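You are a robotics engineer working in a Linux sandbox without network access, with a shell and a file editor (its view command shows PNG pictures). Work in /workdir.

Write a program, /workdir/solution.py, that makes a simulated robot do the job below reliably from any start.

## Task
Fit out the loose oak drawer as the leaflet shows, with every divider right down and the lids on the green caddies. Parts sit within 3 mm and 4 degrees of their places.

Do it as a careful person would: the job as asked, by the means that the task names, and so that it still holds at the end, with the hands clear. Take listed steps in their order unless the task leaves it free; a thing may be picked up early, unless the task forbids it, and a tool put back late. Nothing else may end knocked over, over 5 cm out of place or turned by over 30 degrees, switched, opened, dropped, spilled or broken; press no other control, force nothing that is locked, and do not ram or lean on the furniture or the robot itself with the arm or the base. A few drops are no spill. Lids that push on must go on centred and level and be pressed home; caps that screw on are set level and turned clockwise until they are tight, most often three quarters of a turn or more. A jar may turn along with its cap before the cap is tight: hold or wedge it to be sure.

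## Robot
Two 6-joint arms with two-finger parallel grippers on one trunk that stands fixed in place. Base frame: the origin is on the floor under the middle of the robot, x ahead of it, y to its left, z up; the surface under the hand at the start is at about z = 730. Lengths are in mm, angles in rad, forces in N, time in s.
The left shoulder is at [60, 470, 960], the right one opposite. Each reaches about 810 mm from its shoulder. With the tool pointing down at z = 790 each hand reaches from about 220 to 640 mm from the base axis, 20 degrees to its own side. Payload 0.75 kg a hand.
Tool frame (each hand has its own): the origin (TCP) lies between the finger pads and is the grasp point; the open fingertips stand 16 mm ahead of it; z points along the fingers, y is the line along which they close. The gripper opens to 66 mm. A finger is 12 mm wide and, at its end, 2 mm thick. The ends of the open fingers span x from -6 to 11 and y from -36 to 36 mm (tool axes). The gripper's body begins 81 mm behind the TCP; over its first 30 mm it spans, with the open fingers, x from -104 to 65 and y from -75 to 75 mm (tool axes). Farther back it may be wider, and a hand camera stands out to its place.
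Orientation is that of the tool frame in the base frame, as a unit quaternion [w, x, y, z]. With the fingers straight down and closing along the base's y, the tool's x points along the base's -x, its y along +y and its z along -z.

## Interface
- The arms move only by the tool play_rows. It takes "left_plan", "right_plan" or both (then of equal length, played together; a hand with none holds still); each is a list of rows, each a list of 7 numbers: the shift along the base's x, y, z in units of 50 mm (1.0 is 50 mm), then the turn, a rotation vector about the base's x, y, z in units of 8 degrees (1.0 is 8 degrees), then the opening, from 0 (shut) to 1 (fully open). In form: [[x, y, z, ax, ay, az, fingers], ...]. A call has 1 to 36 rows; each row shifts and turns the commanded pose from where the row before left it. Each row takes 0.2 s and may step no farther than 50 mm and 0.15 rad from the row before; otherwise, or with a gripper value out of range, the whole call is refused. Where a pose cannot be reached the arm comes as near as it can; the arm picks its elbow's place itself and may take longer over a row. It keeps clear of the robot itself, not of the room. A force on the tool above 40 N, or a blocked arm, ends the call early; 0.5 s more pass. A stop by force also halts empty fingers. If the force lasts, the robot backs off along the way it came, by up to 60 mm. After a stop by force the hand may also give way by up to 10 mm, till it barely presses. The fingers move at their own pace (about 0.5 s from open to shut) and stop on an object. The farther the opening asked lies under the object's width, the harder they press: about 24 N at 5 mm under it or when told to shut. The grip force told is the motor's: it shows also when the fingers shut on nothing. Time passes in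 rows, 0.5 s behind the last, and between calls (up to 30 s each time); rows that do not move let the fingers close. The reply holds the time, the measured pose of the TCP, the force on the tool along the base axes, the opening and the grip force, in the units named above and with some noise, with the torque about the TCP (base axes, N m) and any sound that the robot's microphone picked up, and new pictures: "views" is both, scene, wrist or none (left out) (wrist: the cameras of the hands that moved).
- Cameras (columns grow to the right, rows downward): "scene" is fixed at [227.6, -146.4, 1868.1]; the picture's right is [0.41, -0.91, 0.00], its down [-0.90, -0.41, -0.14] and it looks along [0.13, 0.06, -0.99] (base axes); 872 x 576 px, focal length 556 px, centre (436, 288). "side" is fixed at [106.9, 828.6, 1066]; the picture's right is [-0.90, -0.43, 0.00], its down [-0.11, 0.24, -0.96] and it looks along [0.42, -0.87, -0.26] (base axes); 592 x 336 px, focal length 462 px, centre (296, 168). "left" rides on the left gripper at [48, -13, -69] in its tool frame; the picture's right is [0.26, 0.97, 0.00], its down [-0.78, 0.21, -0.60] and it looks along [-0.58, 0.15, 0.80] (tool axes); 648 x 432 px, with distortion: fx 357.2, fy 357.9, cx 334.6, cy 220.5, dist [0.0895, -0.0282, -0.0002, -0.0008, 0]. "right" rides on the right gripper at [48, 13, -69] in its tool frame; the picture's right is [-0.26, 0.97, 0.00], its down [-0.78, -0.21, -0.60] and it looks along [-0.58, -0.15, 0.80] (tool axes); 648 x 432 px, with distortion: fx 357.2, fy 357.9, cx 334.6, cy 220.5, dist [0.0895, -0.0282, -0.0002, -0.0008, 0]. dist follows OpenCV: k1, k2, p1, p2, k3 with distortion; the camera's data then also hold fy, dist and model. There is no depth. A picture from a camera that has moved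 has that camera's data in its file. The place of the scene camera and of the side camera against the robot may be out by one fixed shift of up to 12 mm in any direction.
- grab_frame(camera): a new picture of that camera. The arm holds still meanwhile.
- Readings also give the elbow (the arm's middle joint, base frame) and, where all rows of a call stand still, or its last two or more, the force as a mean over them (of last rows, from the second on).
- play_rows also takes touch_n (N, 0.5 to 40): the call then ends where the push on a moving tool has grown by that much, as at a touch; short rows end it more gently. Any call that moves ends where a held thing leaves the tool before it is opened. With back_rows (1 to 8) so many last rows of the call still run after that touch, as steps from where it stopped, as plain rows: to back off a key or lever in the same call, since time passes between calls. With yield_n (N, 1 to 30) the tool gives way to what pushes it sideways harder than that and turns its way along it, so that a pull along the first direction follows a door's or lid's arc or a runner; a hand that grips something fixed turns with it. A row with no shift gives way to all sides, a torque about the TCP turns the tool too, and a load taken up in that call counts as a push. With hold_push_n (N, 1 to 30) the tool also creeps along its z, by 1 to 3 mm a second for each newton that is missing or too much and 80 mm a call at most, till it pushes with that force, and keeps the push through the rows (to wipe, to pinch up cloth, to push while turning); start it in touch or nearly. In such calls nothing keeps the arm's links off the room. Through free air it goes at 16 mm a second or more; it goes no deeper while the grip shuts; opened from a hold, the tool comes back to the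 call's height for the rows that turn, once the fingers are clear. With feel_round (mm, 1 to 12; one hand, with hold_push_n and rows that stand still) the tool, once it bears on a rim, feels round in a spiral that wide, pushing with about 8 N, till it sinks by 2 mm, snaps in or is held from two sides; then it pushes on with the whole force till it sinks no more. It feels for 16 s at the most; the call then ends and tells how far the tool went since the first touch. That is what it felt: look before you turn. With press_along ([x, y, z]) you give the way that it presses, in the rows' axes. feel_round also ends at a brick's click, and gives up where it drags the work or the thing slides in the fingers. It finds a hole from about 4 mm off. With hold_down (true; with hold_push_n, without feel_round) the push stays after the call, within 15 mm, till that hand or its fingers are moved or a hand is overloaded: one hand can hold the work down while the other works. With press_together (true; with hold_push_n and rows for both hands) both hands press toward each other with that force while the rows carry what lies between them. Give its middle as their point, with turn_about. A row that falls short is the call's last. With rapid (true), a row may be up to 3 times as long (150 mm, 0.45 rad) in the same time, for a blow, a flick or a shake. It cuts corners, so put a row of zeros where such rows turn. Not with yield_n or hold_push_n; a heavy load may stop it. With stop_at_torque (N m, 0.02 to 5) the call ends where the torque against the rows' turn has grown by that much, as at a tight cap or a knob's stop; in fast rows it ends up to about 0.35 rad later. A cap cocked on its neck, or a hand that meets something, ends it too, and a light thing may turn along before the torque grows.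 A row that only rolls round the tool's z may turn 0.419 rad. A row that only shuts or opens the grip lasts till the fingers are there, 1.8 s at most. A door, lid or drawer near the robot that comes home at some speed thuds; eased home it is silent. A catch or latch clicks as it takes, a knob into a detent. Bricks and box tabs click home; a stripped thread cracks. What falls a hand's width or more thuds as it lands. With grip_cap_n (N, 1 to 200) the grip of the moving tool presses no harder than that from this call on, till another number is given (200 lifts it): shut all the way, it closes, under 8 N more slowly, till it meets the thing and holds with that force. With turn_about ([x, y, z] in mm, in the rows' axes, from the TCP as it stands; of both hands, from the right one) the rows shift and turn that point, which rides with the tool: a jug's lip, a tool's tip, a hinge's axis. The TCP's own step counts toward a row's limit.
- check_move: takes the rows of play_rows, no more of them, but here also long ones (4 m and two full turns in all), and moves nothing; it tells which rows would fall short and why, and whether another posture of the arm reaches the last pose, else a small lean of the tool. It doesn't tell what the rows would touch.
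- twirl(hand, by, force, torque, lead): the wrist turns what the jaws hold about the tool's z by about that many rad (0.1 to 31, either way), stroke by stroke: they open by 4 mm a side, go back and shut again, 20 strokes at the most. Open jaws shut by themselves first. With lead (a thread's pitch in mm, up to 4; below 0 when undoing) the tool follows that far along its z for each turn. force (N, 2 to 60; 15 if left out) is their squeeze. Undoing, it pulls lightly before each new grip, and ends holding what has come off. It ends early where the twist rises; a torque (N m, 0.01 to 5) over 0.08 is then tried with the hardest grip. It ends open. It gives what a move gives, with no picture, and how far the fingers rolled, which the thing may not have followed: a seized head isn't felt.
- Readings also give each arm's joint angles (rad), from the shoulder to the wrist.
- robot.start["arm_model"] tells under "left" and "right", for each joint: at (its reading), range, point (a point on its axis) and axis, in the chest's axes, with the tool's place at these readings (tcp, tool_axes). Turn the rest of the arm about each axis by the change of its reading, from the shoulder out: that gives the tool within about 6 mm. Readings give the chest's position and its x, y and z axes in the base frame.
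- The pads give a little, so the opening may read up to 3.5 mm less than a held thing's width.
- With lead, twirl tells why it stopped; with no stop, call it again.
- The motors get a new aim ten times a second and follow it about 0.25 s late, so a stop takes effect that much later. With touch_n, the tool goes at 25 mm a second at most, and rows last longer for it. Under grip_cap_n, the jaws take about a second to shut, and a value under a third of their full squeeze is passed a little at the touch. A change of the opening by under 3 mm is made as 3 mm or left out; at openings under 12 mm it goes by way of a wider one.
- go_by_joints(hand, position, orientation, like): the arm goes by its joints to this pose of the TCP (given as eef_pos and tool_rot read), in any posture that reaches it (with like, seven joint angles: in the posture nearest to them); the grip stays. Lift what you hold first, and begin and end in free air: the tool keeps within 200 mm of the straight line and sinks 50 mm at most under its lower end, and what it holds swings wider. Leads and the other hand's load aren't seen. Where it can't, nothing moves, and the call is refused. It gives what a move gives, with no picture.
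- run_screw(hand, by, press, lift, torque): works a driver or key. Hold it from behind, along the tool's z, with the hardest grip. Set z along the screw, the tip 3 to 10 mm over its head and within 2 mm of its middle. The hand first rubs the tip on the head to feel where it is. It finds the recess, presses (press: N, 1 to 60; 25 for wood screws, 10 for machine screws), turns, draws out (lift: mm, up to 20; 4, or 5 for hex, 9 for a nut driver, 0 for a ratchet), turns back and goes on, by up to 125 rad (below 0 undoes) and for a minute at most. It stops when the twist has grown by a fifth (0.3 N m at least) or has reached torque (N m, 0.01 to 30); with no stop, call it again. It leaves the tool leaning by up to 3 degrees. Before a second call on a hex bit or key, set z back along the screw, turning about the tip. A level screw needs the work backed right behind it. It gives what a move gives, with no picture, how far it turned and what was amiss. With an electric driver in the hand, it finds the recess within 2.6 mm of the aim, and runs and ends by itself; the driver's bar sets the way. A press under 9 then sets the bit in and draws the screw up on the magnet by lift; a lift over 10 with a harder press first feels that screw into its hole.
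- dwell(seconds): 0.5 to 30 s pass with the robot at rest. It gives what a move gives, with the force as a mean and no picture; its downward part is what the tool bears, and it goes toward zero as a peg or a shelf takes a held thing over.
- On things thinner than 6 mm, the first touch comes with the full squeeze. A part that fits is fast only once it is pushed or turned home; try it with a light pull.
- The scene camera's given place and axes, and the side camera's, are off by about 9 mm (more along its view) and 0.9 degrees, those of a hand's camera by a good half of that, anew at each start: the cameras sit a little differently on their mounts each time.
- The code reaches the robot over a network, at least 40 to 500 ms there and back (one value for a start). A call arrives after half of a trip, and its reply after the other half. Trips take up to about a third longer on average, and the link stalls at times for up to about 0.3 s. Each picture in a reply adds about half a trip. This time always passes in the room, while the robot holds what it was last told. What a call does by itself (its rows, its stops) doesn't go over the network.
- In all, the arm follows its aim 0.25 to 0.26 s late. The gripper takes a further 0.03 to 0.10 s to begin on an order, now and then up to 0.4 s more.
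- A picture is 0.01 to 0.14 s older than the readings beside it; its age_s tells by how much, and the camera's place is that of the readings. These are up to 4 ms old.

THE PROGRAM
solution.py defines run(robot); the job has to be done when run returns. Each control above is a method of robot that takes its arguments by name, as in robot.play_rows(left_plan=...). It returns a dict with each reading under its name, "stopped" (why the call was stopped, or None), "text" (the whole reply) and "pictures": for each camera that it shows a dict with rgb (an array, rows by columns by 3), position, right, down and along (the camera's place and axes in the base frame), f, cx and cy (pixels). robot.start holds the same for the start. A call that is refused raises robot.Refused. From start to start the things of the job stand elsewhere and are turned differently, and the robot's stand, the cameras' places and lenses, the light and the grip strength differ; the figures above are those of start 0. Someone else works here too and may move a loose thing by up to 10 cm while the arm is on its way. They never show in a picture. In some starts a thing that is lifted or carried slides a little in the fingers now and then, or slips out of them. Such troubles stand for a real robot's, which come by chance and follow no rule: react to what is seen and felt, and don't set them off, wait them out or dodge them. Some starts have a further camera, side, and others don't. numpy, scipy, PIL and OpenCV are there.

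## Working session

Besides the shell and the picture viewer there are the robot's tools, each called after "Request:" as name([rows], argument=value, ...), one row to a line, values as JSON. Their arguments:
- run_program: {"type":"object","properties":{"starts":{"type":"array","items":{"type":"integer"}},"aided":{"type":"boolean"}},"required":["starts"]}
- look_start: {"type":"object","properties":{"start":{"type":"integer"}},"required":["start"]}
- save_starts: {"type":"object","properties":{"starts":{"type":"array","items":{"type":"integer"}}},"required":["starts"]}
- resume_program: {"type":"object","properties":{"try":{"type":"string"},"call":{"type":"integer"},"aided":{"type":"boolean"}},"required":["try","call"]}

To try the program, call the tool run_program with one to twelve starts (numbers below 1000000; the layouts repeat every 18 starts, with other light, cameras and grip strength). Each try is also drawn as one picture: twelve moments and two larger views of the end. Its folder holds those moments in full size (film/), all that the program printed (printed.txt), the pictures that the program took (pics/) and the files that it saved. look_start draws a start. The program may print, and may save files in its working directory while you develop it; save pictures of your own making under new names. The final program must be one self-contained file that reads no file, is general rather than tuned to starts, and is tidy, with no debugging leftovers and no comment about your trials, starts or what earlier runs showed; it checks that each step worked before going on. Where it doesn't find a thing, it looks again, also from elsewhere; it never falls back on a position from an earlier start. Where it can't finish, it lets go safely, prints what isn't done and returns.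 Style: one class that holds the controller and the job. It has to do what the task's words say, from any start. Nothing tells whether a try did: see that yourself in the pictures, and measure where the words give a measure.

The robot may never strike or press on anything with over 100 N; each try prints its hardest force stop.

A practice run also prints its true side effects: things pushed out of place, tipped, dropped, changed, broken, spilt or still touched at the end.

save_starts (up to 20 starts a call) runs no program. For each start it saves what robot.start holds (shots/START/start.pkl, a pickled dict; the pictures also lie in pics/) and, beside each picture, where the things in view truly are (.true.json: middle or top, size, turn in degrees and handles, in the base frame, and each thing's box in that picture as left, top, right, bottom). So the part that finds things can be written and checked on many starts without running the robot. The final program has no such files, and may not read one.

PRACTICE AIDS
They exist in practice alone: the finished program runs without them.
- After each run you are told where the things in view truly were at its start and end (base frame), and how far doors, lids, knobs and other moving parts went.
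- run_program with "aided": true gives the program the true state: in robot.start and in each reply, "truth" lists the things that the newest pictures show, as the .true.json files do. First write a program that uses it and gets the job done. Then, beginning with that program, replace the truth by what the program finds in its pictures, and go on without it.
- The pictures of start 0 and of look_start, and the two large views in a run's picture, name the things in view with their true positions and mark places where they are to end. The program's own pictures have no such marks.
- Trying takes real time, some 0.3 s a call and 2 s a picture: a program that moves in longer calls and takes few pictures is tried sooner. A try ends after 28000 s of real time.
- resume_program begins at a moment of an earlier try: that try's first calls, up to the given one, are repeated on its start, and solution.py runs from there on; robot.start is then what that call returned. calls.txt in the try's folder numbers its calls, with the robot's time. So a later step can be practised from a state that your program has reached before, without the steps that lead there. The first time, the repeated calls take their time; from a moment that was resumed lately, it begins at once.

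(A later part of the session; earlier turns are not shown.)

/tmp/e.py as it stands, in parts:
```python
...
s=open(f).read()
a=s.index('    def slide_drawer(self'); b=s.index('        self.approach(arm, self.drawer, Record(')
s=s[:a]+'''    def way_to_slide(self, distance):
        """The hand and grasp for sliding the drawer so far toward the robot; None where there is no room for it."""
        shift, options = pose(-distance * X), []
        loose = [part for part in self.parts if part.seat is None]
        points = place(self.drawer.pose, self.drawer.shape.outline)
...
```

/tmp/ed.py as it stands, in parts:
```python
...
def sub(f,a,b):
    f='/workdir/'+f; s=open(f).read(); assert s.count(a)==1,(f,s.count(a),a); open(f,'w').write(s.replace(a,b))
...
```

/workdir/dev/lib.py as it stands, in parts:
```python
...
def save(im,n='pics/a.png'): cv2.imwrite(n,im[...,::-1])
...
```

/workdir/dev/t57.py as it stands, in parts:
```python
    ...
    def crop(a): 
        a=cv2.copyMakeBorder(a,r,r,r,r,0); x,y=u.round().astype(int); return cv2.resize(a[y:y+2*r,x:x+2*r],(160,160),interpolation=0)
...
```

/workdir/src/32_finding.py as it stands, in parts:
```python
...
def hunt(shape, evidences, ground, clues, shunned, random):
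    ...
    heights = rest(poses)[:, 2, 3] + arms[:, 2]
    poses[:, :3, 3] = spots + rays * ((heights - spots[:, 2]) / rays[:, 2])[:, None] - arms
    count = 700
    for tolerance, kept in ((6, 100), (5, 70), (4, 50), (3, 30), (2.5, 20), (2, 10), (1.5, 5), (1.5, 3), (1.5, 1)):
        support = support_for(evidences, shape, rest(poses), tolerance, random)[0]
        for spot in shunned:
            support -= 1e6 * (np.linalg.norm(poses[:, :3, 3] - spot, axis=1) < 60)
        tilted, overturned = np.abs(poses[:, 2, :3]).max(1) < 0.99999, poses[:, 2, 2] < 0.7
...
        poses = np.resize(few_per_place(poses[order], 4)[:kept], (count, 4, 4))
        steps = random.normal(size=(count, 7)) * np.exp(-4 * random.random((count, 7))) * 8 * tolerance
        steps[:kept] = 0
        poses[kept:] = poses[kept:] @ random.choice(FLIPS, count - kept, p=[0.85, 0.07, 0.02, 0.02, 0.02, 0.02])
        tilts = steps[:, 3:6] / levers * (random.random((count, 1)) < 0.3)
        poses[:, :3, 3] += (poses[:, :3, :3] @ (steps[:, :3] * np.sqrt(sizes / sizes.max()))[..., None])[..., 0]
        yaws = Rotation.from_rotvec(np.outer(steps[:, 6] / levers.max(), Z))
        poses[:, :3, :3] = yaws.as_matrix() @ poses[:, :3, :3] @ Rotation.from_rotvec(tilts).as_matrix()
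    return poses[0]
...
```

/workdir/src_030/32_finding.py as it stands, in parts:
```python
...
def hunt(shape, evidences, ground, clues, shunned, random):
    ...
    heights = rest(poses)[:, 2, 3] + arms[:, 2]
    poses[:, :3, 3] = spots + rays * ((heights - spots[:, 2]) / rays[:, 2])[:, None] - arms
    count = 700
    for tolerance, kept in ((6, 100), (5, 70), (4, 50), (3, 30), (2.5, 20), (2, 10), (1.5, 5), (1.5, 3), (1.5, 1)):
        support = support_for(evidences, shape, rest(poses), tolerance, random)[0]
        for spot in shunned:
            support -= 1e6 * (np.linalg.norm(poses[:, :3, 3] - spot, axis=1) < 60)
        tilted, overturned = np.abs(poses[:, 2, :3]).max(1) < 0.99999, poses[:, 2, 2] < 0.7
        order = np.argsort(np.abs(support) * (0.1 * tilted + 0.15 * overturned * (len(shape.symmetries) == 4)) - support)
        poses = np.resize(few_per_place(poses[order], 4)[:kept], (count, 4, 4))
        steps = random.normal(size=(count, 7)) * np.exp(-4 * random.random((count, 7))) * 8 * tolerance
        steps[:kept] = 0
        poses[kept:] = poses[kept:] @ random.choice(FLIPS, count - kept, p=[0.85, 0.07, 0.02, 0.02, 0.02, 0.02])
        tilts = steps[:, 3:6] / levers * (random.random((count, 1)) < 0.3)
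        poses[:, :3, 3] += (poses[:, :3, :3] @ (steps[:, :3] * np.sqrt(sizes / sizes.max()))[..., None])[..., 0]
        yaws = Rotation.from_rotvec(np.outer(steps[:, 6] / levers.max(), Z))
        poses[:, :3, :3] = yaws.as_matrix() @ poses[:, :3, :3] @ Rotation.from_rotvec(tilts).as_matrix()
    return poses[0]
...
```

```bash
cd /workdir && python3 - <<'EOF'
exec(open('dev/ed.py').read())
sub('src/32_finding.py',
"""        order = np.argsort(np.abs(support) * (0.1 * tilted + 0.15 * overturned * (len(shape.symmetries) == 4)) - support)
""",
"""        oddness = 0.1 * tilted + 0.15 * overturned * (len(shape.symmetries) == 4)
        order = np.argsort(np.abs(support) * oddness - support)
""")
EOF
cat src/*.py > solution.py && awk 'length>120{print FILENAME": "FNR}' solution.py; python3 - <<'EOF'
import ast,re,collections
src=open('/workdir/solution.py').read()
t=ast.parse(src)
names=[n.name for n in ast.walk(t) if isinstance(n,(ast.FunctionDef,ast.ClassDef))]
for n in t.body:
    if isinstance(n,ast.Assign):
        for x in ast.walk(n.targets[0]):
            if isinstance(x,ast.Name): names.append(x.id)
for n in names:
    if len(re.findall(r'\b'+n+r'\b',src))<2: print('unused',n)
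# unused locals / args
for f in ast.walk(t):
    if isinstance(f,ast.FunctionDef):
        st={x.id for x in ast.walk(f) if isinstance(x,ast.Name) and isinstance(x.ctx,ast.Store)}|{a.arg for a in f.args.args}
        ld={x.id for x in ast.walk(f) if isinstance(x,ast.Name) and isinstance(x.ctx,ast.Load)}
        u=st-ld-{'_','self'}
        if u: print(f.name,u)
attrs=collections.Counter(x.attr for x in ast.walk(t) if isinstance(x,ast.Attribute) and isinstance(x.ctx,ast.Load))
for x in ast.walk(t):
    if isinstance(x,ast.Attribute) and isinstance(x.ctx,ast.Store) and not attrs[x.attr]: print('attr never read',x.attr)
    if isinstance(x,ast.Call) and getattr(x.func,'id','')=='Record':
        for k in x.keywords:
            if k.arg and not attrs[k.arg]: print('field never read',k.arg)
EOF
grep -n "^$" -c solution.py; python3 -c "import solution" && echo ok; df -h /workdir | tail -1; cat dev/mk.py; cat dev/wrap.py | head -120
```

```text
unused run
unused __init__
315
ok
/dev/vda        252G   12G   70G  15% /
# usage: mk.py experiment [checkpoint.pkl]
import sys,glob,zlib,base64,re
s=''.join(open(f).read() for f in sorted(glob.glob('/workdir/src/*.py')))
s=s.split('\n\ndef run(robot)')[0]
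s+=open('/workdir/dev/wrap.py').read()
if len(sys.argv)>2:
    s+='STATE=%r\nCALL0=%s\n'%(base64.b64encode(zlib.compress(open(sys.argv[2],'rb').read())).decode(),re.findall(r'_(\d+)\.pkl',sys.argv[2])[0])
else: s+='STATE=None\n'
s+=open('/workdir/dev/%s.py'%sys.argv[1]).read()
open('/workdir/solution.py','w').write(s); compile(s,'solution.py','exec')


# ======================= development wrapper (not part of the final program)
import pickle as _pk, time as _tm, traceback as _tb, zlib as _zl, base64 as _b64
np.set_printoptions(linewidth=220, suppress=True, precision=1)
NAMES={'lane divider':'lane divider','one-slot divider':'one-slot divider','long walnut divider':'long divider','short walnut divider':'short divider','painted caddy':'green caddy','walnut caddy':'walnut caddy','caddy lid':'lid','loose oak drawer':'drawer','drawer kit board':'board'}
def from_truth(T):
    out=[]
    for x in T:
        if x['name'] not in NAMES: continue
        k=NAMES[x['name']]; P=pose(x['centre'])@turn(Z,x['yaw'])
        if k=='drawer': P=P@turn(Z,180)@pose([0,-23.5,-50])
        if k=='board': P=P@turn(Z,90)@pose([0,0,-2])
        if k=='lid': P=P@pose([0,0,-7.5])
        if x['tilt']>80: P=P@turn(X,90)
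        t=make_thing(SHAPES[k],P); t.tilt=x['tilt']; t.seat=None; out.append(t)
    return out
def draw(view,things,world,scale=1.5,label=''):
    im=view.rgb.copy(); im[~view.free]=im[~view.free]//2+[40,0,40]
    im=cv2.resize(im,None,fx=scale,fy=scale,interpolation=cv2.INTER_CUBIC)
    for t in things:
        s=edge_samples(view,t,world,5)
        for u in (project(view,place(t.pose,s.points))+.5)*scale-.5: cv2.circle(im,tuple((u*16).round().astype(int)),12,(0,0,255),-1,cv2.LINE_AA,4)
    cv2.putText(im,label,(4,14),0,.5,(255,255,0))
    return im
def six(v): return np.r_[v[:3],np.degrees(v[3:])].round(1)
class Spy:
    def __init__(s,robot): s.robot=robot; s.start=robot.start; s.Refused=robot.Refused; s.calls=[]; s.n=0
    def __getattr__(s,name):
        def f(**kw):
            r=getattr(s.robot,name)(**kw); s.n+=1
            q=dict(r)
            if q.get('pictures'): q['pictures']={c:{**p,'rgb':cv2.imencode('.png',np.asarray(p['rgb']))[1]} for c,p in q['pictures'].items()}
            s.calls.append((name,kw,q)); return r
        return f
class Dev(DrawerFitter):
    shots=0; quiet=False
    def note(s,*a):
        print('[%d t%.0f]'%(s.robot.n,s.reply['time']),*a,file=s.out,flush=True)
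    def use_truth(s):
        T=from_truth(s.robot.start['truth'])
        s.board=[t for t in T if t.kind=='board'][0]; s.drawer=[t for t in T if t.kind=='drawer'][0]
        s.parts=[t for t in T if t.kind in s.grasps]; s.home=s.drawer.pose
        for p in s.parts: p.sure=True
    def look(s,arms,doubts=(),**kw):
        doubts=list(doubts); old=[t.pose for t,_ in doubts]; d0=s.drawer.pose
        views=super().look(arms,doubts,**kw)
        for v in views:
            s.shots+=1
            s.note(' look#%d'%s.shots,v.arm.hand,'agree %.2f/%d'%(v.agree,v.seen),'cam',six(offset(v.pose,v.expected)),'drawer %.2f/%d'%(s.drawer.agree,s.drawer.seen),six(offset(s.drawer.pose,d0))[[0,1,5]])
            cv2.imwrite('v%03d.jpg'%s.shots,draw(v,[s.board,s.drawer]+[t for t,_ in doubts],s.surroundings(),1.5,str(s.shots))[...,::-1])
        for (t,_),o in zip(doubts,old): s.note('   ',t.kind,'%.2f/%d'%(t.agree,t.seen),'moved',six(offset(t.pose,o)),'sd',six(np.sqrt(np.diag(t.covariance))*10)/10)
        return views
    def take_bearings(s,arm):
        V=super().take_bearings(arm); s.note('BEARINGS',arm.hand,' '.join('%.2f'%v.agree for v in V)); return V
    def true_misfit(s,kind,seat):
        T=from_truth(s.reply.get('truth') or []); dr=[t for t in T if t.kind=='drawer']; c=[t for t in T if t.kind==kind]
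        if not dr or not c: return 'no truth'
        t=min(c,key=lambda t:np.linalg.norm(t.pose[:3,3]-(dr[0].pose@seat)[:3,3])); o=six(offset(inverse(dr[0].pose)@t.pose,seat)); n=len(t.shape.symmetries)
        return 'TRUE %s yaw %.1f tilt %.1f'%(o[:3],(o[5]+180/n)%(360/n)-180/n,t.tilt)
    def put_in(s,arm,seat,*a):
        s._seat=seat; p=arm.held; s.note('PUT',p.kind,arm.hand); r=super().put_in(arm,seat,*a)
        s.note('DONE',p.kind,'est',six(offset(p.seat,seat)) if p.seat is not None else None,s.true_misfit(p.kind,seat)); s._seat=None; return r
    def measure_held(s,arm,*a,**k):
        r=super().measure_held(arm,*a,**k)
        if getattr(s,'_seat',None) is not None: s.note('    est',six(offset(inverse(s.drawer.pose)@arm.held.pose,s._seat)),s.true_misfit(arm.held.kind,s._seat),'grip',six(offset(arm.grip,inverse(arm.grasp.pose))))
        return r
    def sink(s,arm,seat,*a,**k):
        s.note('  sink',np.round(a,1),'from',six(offset(inverse(s.drawer.pose)@arm.held.pose,seat))); r=super().sink(arm,seat,*a,**k)
        s.note('  sunk to',six(offset(inverse(s.drawer.pose)@arm.held.pose,seat)),'cmd err',six(offset(s.tool(arm),tool_at(arm,arm.goal)))); return r
    def confirm(s,part,views):
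        r=super().confirm(part,views)
        if not r: s.note('  UNCONFIRMED',part.kind,'%.2f/%d'%(part.agree,part.seen),s.is_fitted(part),'P%.1f'%presence([make_evidence(v,s.surroundings(part)) for v in views],part)[1])
        return r
    def learn_lag(s,arm,course,travelled):
        s.lags.append((s.robot.n,arm.hand,course,travelled,arm.aim-arm.joints,arm.joints)); super().learn_lag(arm,course,travelled)
    lags=[]
    def plan(s,kind,seat,*a):
        t=_tm.process_time(); p=super().plan(kind,seat,*a)
        s.note('PLAN',kind,seat[:2,3],'cost %.1f'%p.cost,*(('slide %.0f'%p.slide,p.route,p.part.pose[:3,3],'lean %.0f'%np.degrees(np.arccos(-(p.part.pose@p.way.tool)[2,2]))) if p.cost<np.inf else ()),'cpu %.1f'%(_tm.process_time()-t)); return p
    def note_hold(s,arm,part,grasp,meant):
        s.note('  pinch miss',six(offset(inverse(part.pose@meant)@s.tool(arm),np.eye(4))),s.width(arm)); super().note_hold(arm,part,grasp,meant)
    def check_hold(s,arm):
        if abs(s.width(arm)+1.5-arm.grasp.width)>2: s.note('  hold',arm.hand,s.width(arm))
        super().check_hold(arm)
    def recognise(s,views):
        t=_tm.process_time(); old=[p for p in s.parts if p.sure]; super().recognise(views); T=from_truth(s.reply.get('truth') or [])
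        s.note('RECOGNISE',len(views),'cpu %.0f'%(_tm.process_time()-t),' | '.join('%s%s %.0f,%.0f,%.0f t%.0f %.2f/%d%s'%(p.kind[:5],'' if p.sure else '?',*p.pose[:3,3],np.degrees(np.arccos(np.clip(p.pose[2,2],-1,1))),p.agree,p.seen,' m%.1f'%p.margin if p.margin<np.inf else '') for p in s.parts if not any(p is o for o in old) and (len(views)>1 or old)),dict(s.missing()))
        if len(views)==1: s.shots+=1; cv2.imwrite('v%03d.jpg'%s.shots,draw(views[0],[s.drawer]+s.parts,s.surroundings(),1.5,str(s.shots))[...,::-1])
    def attempt(s,*acts):
        def wrap(a):
            def f():
                try: a()
                except (Trouble,s.robot.Refused) as e: s.note('TROUBLE',e,'@',' '.join(x.name for x in _tb.extract_tb(e.__traceback__)[1:] if x.name not in('drive','play'))); s.troubles+=1; raise
            return f
        if s.troubles>=s.MAXT: raise RuntimeError('too many troubles')
        return super().attempt(*map(wrap,acts))
    troubles=0; MAXT=6
    def fill(s,kind,seat):
        s.checkpoint('s%d'%(13-len(s.open_seats()))); return super().fill(kind,seat)
    def put_down(s,arm): s.note('PUTDOWN',arm.held.kind); super().put_down(arm)
    def slide_drawer(s,d): super().slide_drawer(d); s.note('SLID',round(d),'drawn %.0f yaw %.1f'%(s.drawn(),heading(s.drawer.pose)))
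    def checkpoint(s,name):
        st={k:v for k,v in vars(s).items() if k in('arms','scene','board','drawer','parts','home','shots')}
        class P(_pk.Pickler):
            def persistent_id(_,o):
                for k,v in SHAPES.items():
                    if o is v: return k
                if isinstance(o,np.ndarray) and o.size>50000: return ('big',o.shape,o.dtype.str)
        with open('cp_%s_%d.pkl'%(name,s.robot.n),'wb') as f: P(f).dump(st)
    def restore(s,blob):
        import io
        class U(_pk.Unpickler):
            def persistent_load(_,k): return np.ones(k[1],k[2]) if isinstance(k,tuple) else SHAPES[k]
        st=U(io.BytesIO(_zl.decompress(_b64.b64decode(blob)))).load(); s.robot.n=CALL0
        vars(s).update(st); s.sense(s.robot.start)
def run(robot):
    spy=Spy(robot); t0=_tm.time()
    if STATE:
        class Fake:
```

```bash
cd /workdir && cp solution.py final_a.py && rm -rf src_031 && cp -r src src_031 && md5sum solution.py
```

```text
f7b985924d47baca87add803193b03e6  solution.py
```

Request:
run_program(starts=[60,61,64,69], aided=false)

```text
start 60: the program ran to its end; ended at 1489 s after 533 calls; force stops 0; side effects: none; picture: runs/031_start60/film.png
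truly, at the start (base frame, mm): lane divider middle [467.0, 325.0, 759.0], turned 0.0 degrees; one-slot divider middle [467.0, 215.0, 759.0], turned 0.0 degrees; lane divider middle [467.0, 270.0, 759.0], turned 0.0 degrees; long walnut divider middle [531.0, 416.0, 755.0], turned 173.0 degrees; short walnut divider middle [580.0, -265.0, 759.0], turned 0.0 degrees; short walnut divider middle [628.0, -377.0, 755.0], turned -1.0 degrees; painted caddy middle [321.0, -344.0, 768.0], turned 82.0 degrees; walnut caddy middle [437.0, -260.0, 768.0], turned -177.0 degrees; walnut caddy middle [320.0, -444.0, 768.0], turned -102.0 degrees; painted caddy middle [307.0, -246.0, 768.0], turned 7.0 degrees; caddy lid middle [416.0, -480.0, 754.0], turned 27.0 degrees; caddy lid middle [509.0, -430.0, 754.0], turned -4.0 degrees; loose oak drawer middle [470.0, -25.0, 789.0], turned 180.0 degrees; drawer kit board middle [475.0, -40.0, 741.0], turned -90.0 degrees; electric cross screwdriver middle [729.0, -267.0, 889.0], turned -90.0 degrees; way bar (green end pushed in: it drives in; red: o middle [724.0, -267.0, 838.0], slid to 5.0 (shut -5.0, open 5.0)
truly, at the end (base frame, mm): lane divider middle [405.0, -48.0, 765.0], turned -90.0 degrees; one-slot divider middle [470.0, -48.0, 765.0], turned -90.0 degrees; lane divider middle [535.0, -49.0, 765.0], turned -90.0 degrees; long walnut divider middle [470.0, -122.0, 765.0], turned 180.0 degrees; short walnut divider middle [378.0, -18.0, 765.0], turned 0.0 degrees; short walnut divider middle [562.0, -18.0, 765.0], turned 180.0 degrees; painted caddy middle [372.0, -156.0, 778.0], turned -90.0 degrees; walnut caddy middle [501.0, -156.0, 778.0], turned 0.0 degrees; walnut caddy middle [436.0, -156.0, 778.0], turned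 90.0 degrees; painted caddy middle [566.0, -156.0, 778.0], turned -90.0 degrees; caddy lid middle [371.0, -157.0, 815.0], turned -90.0 degrees; caddy lid middle [566.0, -157.0, 815.0], turned 90.0 degrees
truly, parts that move: way bar (green end pushed in: it drives in; red: o slides from -5 (shut) to 5 (open) mm: 5 at the start, 5 to 5 on the way, 5 at the end; electric cross screwdriver shaft turns from 0 (shut) to 360 (open) degrees: 0 at the start, 0 to 0 on the way, 0 at the end
The drawer is fitted out.

start 61: the program ran to its end; ended at 1605 s after 600 calls; force stops 0; side effects: none; picture: runs/031_start61/film.png
truly, at the start (base frame, mm): lane divider middle [467.0, 275.0, 759.0], turned 0.0 degrees; one-slot divider middle [467.0, 165.0, 759.0], turned 0.0 degrees; lane divider middle [467.0, 220.0, 759.0], turned 0.0 degrees; long walnut divider middle [467.0, 330.0, 759.0], turned 0.0 degrees; short walnut divider middle [580.0, -315.0, 759.0], turned 0.0 degrees; short walnut divider middle [615.0, -444.0, 755.0], turned -110.0 degrees; painted caddy middle [529.0, -549.0, 768.0], turned 89.0 degrees; walnut caddy middle [496.0, -336.0, 768.0], turned -77.0 degrees; walnut caddy middle [381.0, -305.0, 768.0], turned 43.0 degrees; painted caddy middle [454.0, -427.0, 768.0], turned -137.0 degrees; caddy lid middle [344.0, -504.0, 754.0], turned 159.0 degrees; caddy lid middle [545.0, -475.0, 754.0], turned -82.0 degrees; loose oak drawer middle [470.0, -74.0, 789.0], turned -180.0 degrees; drawer kit board middle [475.0, -90.0, 741.0], turned -90.0 degrees; electric cross screwdriver middle [729.0, -317.0, 889.0], turned -90.0 degrees
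truly, at the end (base frame, mm): lane divider middle [404.0, -98.0, 765.0], turned -90.0 degrees; one-slot divider middle [469.0, -98.0, 765.0], turned -90.0 degrees; lane divider middle [534.0, -98.0, 765.0], turned -90.0 degrees; long walnut divider middle [470.0, -172.0, 765.0], turned 0.0 degrees; short walnut divider middle [377.0, -68.0, 765.0], turned 0.0 degrees; short walnut divider middle [562.0, -68.0, 765.0], turned 179.0 degrees; painted caddy middle [371.0, -205.0, 778.0], turned 90.0 degrees; walnut caddy middle [435.0, -205.0, 778.0], turned 0.0 degrees; walnut caddy middle [500.0, -206.0, 778.0], turned -90.0 degrees; painted caddy middle [565.0, -206.0, 778.0], turned 90.0 degrees; caddy lid middle [371.0, -205.0, 815.0], turned 180.0 degrees; caddy lid middle [565.0, -206.0, 815.0], turned -90.0 degrees
truly, parts that move: way bar (green end pushed in: it drives in; red: o slides from -5 (shut) to 5 (open) mm: 5 at the start, 5 to 5 on the way, 5 at the end; electric cross screwdriver shaft turns from 0 (shut) to 360 (open) degrees: 0 at the start, 0 to 0 on the way, 0 at the end
Trouble: the lane divider has turned too far in the left hand.
Trouble: the lane divider has turned too far in the left hand.
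Trouble: the lane divider is not where it was.
Trouble: the lane divider is not where it was.
The drawer is fitted out.

start 64: the program ran to its end; ended at 1606 s after 556 calls; force stops 0; side effects: none; picture: runs/031_start64/film.png
truly, at the start (base frame, mm): lane divider middle [517.0, 325.0, 759.0], turned 0.0 degrees; one-slot divider middle [564.0, 183.0, 755.0], turned -179.0 degrees; lane divider middle [517.0, 270.0, 759.0], turned 0.0 degrees; long walnut divider middle [517.0, 380.0, 759.0], turned 0.0 degrees; short walnut divider middle [696.0, -247.0, 755.0], turned -58.0 degrees; short walnut divider middle [630.0, -325.0, 759.0], turned 0.0 degrees; painted caddy middle [401.0, -407.0, 768.0], turned -69.0 degrees; walnut caddy middle [488.0, -345.0, 768.0], turned 39.0 degrees; walnut caddy middle [459.0, -250.0, 768.0], turned -23.0 degrees; painted caddy middle [682.0, -378.0, 768.0], turned -177.0 degrees; caddy lid middle [480.0, -448.0, 754.0], turned -90.0 degrees; caddy lid middle [577.0, -388.0, 754.0], turned 104.0 degrees; loose oak drawer middle [520.0, -24.0, 789.0], turned -180.0 degrees; drawer kit board middle [525.0, -40.0, 741.0], turned -90.0 degrees; electric cross screwdriver middle [779.0, -267.0, 889.0], turned -90.0 degrees
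truly, at the end (base frame, mm): lane divider middle [458.0, -41.0, 765.0], turned -92.0 degrees; one-slot divider middle [523.0, -44.0, 765.0], turned -92.0 degrees; lane divider middle [588.0, -47.0, 765.0], turned -92.0 degrees; long walnut divider middle [521.0, -118.0, 765.0], turned 178.0 degrees; short walnut divider middle [432.0, -10.0, 765.0], turned -2.0 degrees; short walnut divider middle [617.0, -17.0, 765.0], turned 178.0 degrees; painted caddy middle [618.0, -156.0, 778.0], turned 88.0 degrees; walnut caddy middle [550.0, -153.0, 778.0], turned -2.0 degrees; walnut caddy middle [485.0, -150.0, 778.0], turned 178.0 degrees; painted caddy middle [421.0, -148.0, 778.0], turned -92.0 degrees; caddy lid middle [420.0, -148.0, 815.0], turned 178.0 degrees; caddy lid middle [618.0, -156.0, 815.0], turned 178.0 degrees
truly, parts that move: way bar (green end pushed in: it drives in; red: o slides from -5 (shut) to 5 (open) mm: 5 at the start, 5 to 5 on the way, 5 at the end; electric cross screwdriver shaft turns from 0 (shut) to 360 (open) degrees: 0 at the start, 0 to 0 on the way, 0 at the end
The drawer is fitted out.

start 69: the program ran to its end; ended at 1435 s after 550 calls; force stops 0; side effects: none; picture: runs/031_start69/film.png
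truly, at the start (base frame, mm): lane divider middle [467.0, 275.0, 759.0], turned 0.0 degrees; one-slot divider middle [467.0, 165.0, 759.0], turned 0.0 degrees; lane divider middle [467.0, 220.0, 759.0], turned 0.0 degrees; long walnut divider middle [528.0, 372.0, 755.0], turned -153.0 degrees; short walnut divider middle [671.0, -300.0, 746.0], turned -89.0 degrees; short walnut divider middle [548.0, -375.0, 755.0], turned 77.0 degrees; painted caddy middle [342.0, -300.0, 768.0], turned -103.0 degrees; walnut caddy middle [300.0, -401.0, 768.0], turned -83.0 degrees; walnut caddy middle [431.0, -346.0, 768.0], turned -102.0 degrees; painted caddy middle [348.0, -489.0, 768.0], turned -101.0 degrees; caddy lid middle [437.0, -540.0, 754.0], turned -141.0 degrees; caddy lid middle [606.0, -439.0, 754.0], turned 168.0 degrees; loose oak drawer middle [470.0, -75.0, 789.0], turned -180.0 degrees; drawer kit board middle [475.0, -90.0, 741.0], turned -90.0 degrees; electric cross screwdriver middle [729.0, -317.0, 889.0], turned -90.0 degrees; way bar (green end pushed in: it drives in; red: o middle [724.0, -317.0, 838.0], slid to 5.0 (shut -5.0, open 5.0)
truly, at the end (base frame, mm): lane divider middle [405.0, -98.0, 765.0], turned -90.0 degrees; one-slot divider middle [471.0, -98.0, 765.0], turned -90.0 degrees; lane divider middle [535.0, -98.0, 765.0], turned -90.0 degrees; long walnut divider middle [471.0, -172.0, 765.0], turned 0.0 degrees; short walnut divider middle [377.0, -68.0, 765.0], turned 0.0 degrees; short walnut divider middle [563.0, -68.0, 765.0], turned 180.0 degrees; painted caddy middle [569.0, -206.0, 778.0], turned -180.0 degrees; walnut caddy middle [439.0, -206.0, 778.0], turned 91.0 degrees; walnut caddy middle [502.0, -206.0,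 778.0], turned 0.0 degrees; painted caddy middle [373.0, -206.0, 778.0], turned -90.0 degrees; caddy lid middle [569.0, -206.0, 815.0], turned -180.0 degrees; caddy lid middle [374.0, -206.0, 815.0], turned 90.0 degrees
truly, parts that move: way bar (green end pushed in: it drives in; red: o slides from -5 (shut) to 5 (open) mm: 5 at the start, 5 to 5 on the way, 5 at the end; electric cross screwdriver shaft turns from 0 (shut) to 360 (open) degrees: 0 at the start, 0 to 0 on the way, 0 at the end
Trouble: the lane divider has turned too far in the left hand.
The drawer is fitted out.
```

```bash
cd /workdir && ls runs/031_start61 && ls runs/031_start61/film | head -20 && python3 -c "
from PIL import Image
im=Image.open('runs/031_start61/film.png'); print(im.size)"; cat runs/031_start61/printed.txt | head; ls runs/031_start61/pics | wc -l
```

```text
calls.txt
film
film.png
pics
printed.txt
solution.py
00_0s.png
01_56s.png
02_100s.png
03_200s.png
04_296s.png
05_412s.png
06_636s.png
07_790s.png
08_1036s.png
09_1217s.png
10_1431s.png
11_1605s.png
(1280, 1000)
Trouble: the lane divider has turned too far in the left hand.
Trouble: the lane divider has turned too far in the left hand.
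Trouble: the lane divider is not where it was.
Trouble: the lane divider is not where it was.
The drawer is fitted out.
494
```

View /workdir/runs/031_start61/film.png

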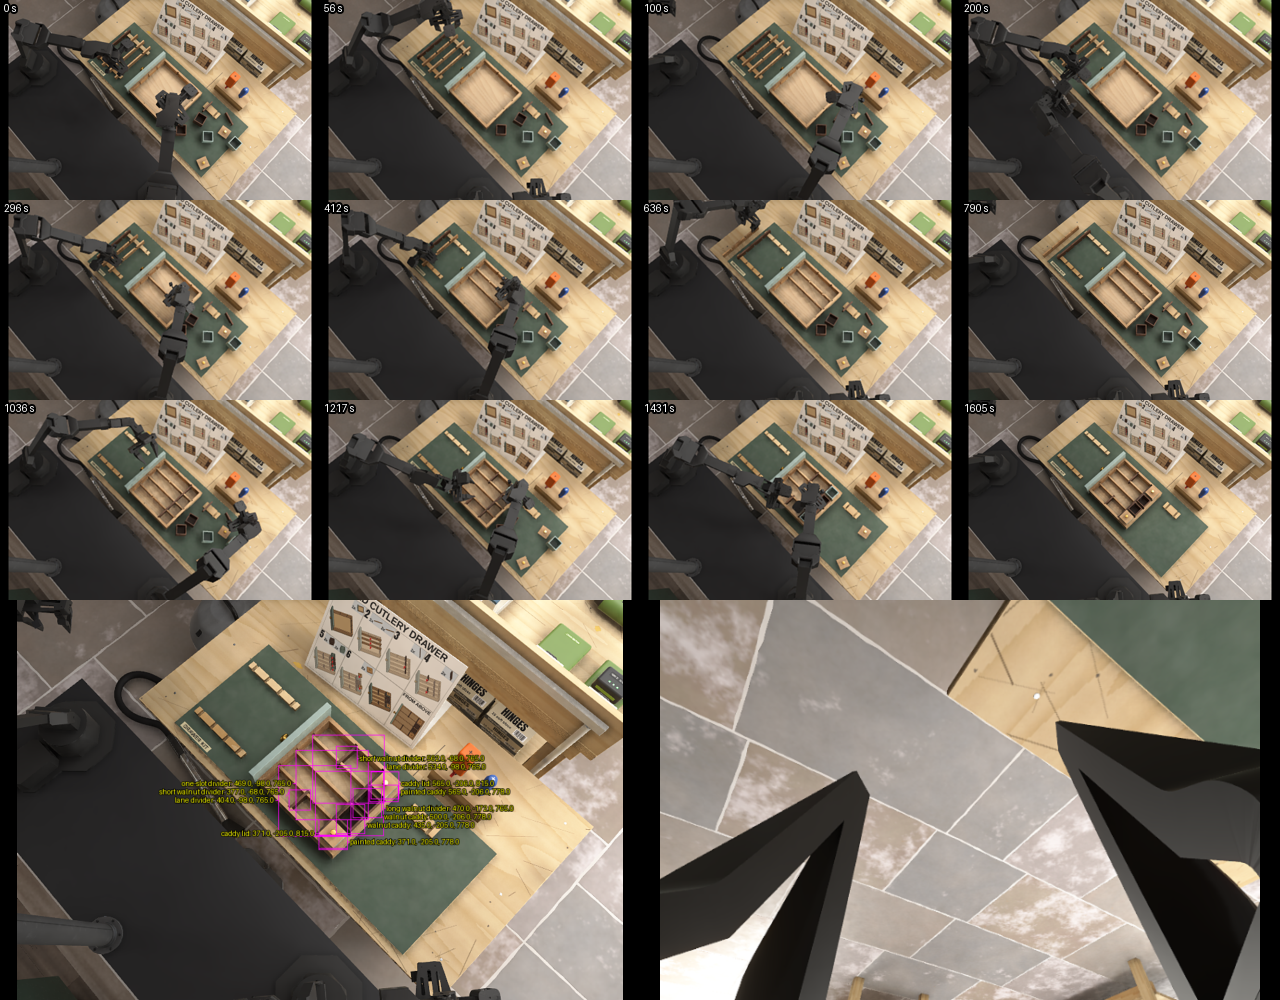

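```bash
cd /workdir; sed -n 1,12p runs/031_start61/calls.txt | cut -c1-250; wc -l runs/031_start61/calls.txt
```

```text
1 5.5 s play_rows
2 9.0 s play_rows
3 9.1 s grab_frame
4 35.0 s play_rows
5 36.0 s play_rows
6 40.7 s play_rows
7 41.5 s play_rows
8 44.7 s play_rows
9 45.6 s play_rows
10 49.4 s play_rows
11 50.2 s play_rows
12 56.1 s play_rows
600 runs/031_start61/calls.txt
```

```bash
cd /workdir && ls runs/031_start61/pics | grep scene | grep png; python3 - <<'EOF'
from PIL import Image
import glob
fs=sorted(f for f in glob.glob('runs/031_start61/pics/*scene.png'))
ims=[Image.open(f).crop((170,40,570,340)) for f in fs][:6]
W=Image.new('RGB',(1200,600))
for k,im in enumerate(ims): W.paste(im,((k%3)*400,(k//3)*300))
W.save('pics/a.png')
EOF
```

```text
000_scene.png
004_scene.png
200_scene.png
271_scene.png
280_scene.png
288_scene.png
```

View /workdir/pics/a.png

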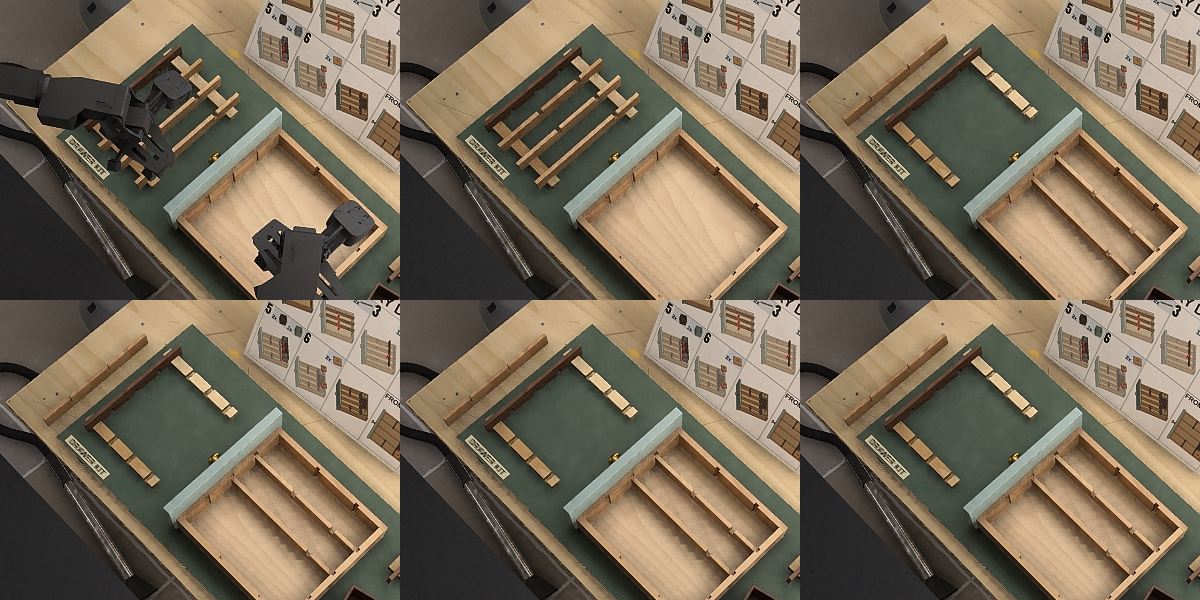

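```bash
cd /workdir && ls runs/031_start61/pics | grep png | awk -F_ '$1>=165 && $1<=300' | tr '\n' ' '; ls runs/031_start69/pics | grep scene.png | tr '\n' ' '
```

```text
174_left.png 174_right.png 177_left.png 177_right.png 182_left.png 182_right.png 186_left.png 186_right.png 200_scene.png 202_left.png 204_left.png 206_left.png 208_left.png 211_left.png 213_left.png 216_right.png 219_right.png 221_right.png 223_right.png 225_right.png 227_right.png 229_right.png 233_left.png 236_left.png 246_left.png 246_right.png 249_left.png 249_right.png 255_left.png 255_right.png 258_left.png 258_right.png 271_scene.png 273_left.png 275_left.png 277_left.png 280_scene.png 282_left.png 284_left.png 286_left.png 288_scene.png 290_left.png 292_left.png 294_left.png 000_scene.png 004_scene.png 208_scene.png 
```

```bash
cd /workdir && cat > dev/pp.py <<'EOF'
# usage: pp.py RUN name..  -> pics/a.png (montage of the run's own pictures)
import sys
from PIL import Image, ImageDraw
run,names=sys.argv[1],sys.argv[2:]
c=3 if len(names)>4 else 2; w,h=(432,288) if c==3 else (648,432)
W=Image.new('RGB',(c*w,h*((len(names)+c-1)//c)))
for k,n in enumerate(names):
    im=Image.open('/workdir/runs/%s/pics/%s.png'%(run,n)).convert('RGB').resize((w,h),Image.LANCZOS); ImageDraw.Draw(im).text((4,4),n,fill=(255,255,0)); W.paste(im,((k%c)*w,(k//c)*h))
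W.save('/workdir/pics/a.png')
EOF
python3 dev/pp.py 031_start61 174_right 177_right 182_right 186_right 246_right 258_right 277_left 286_left 294_left
```

```text
(no output)
```

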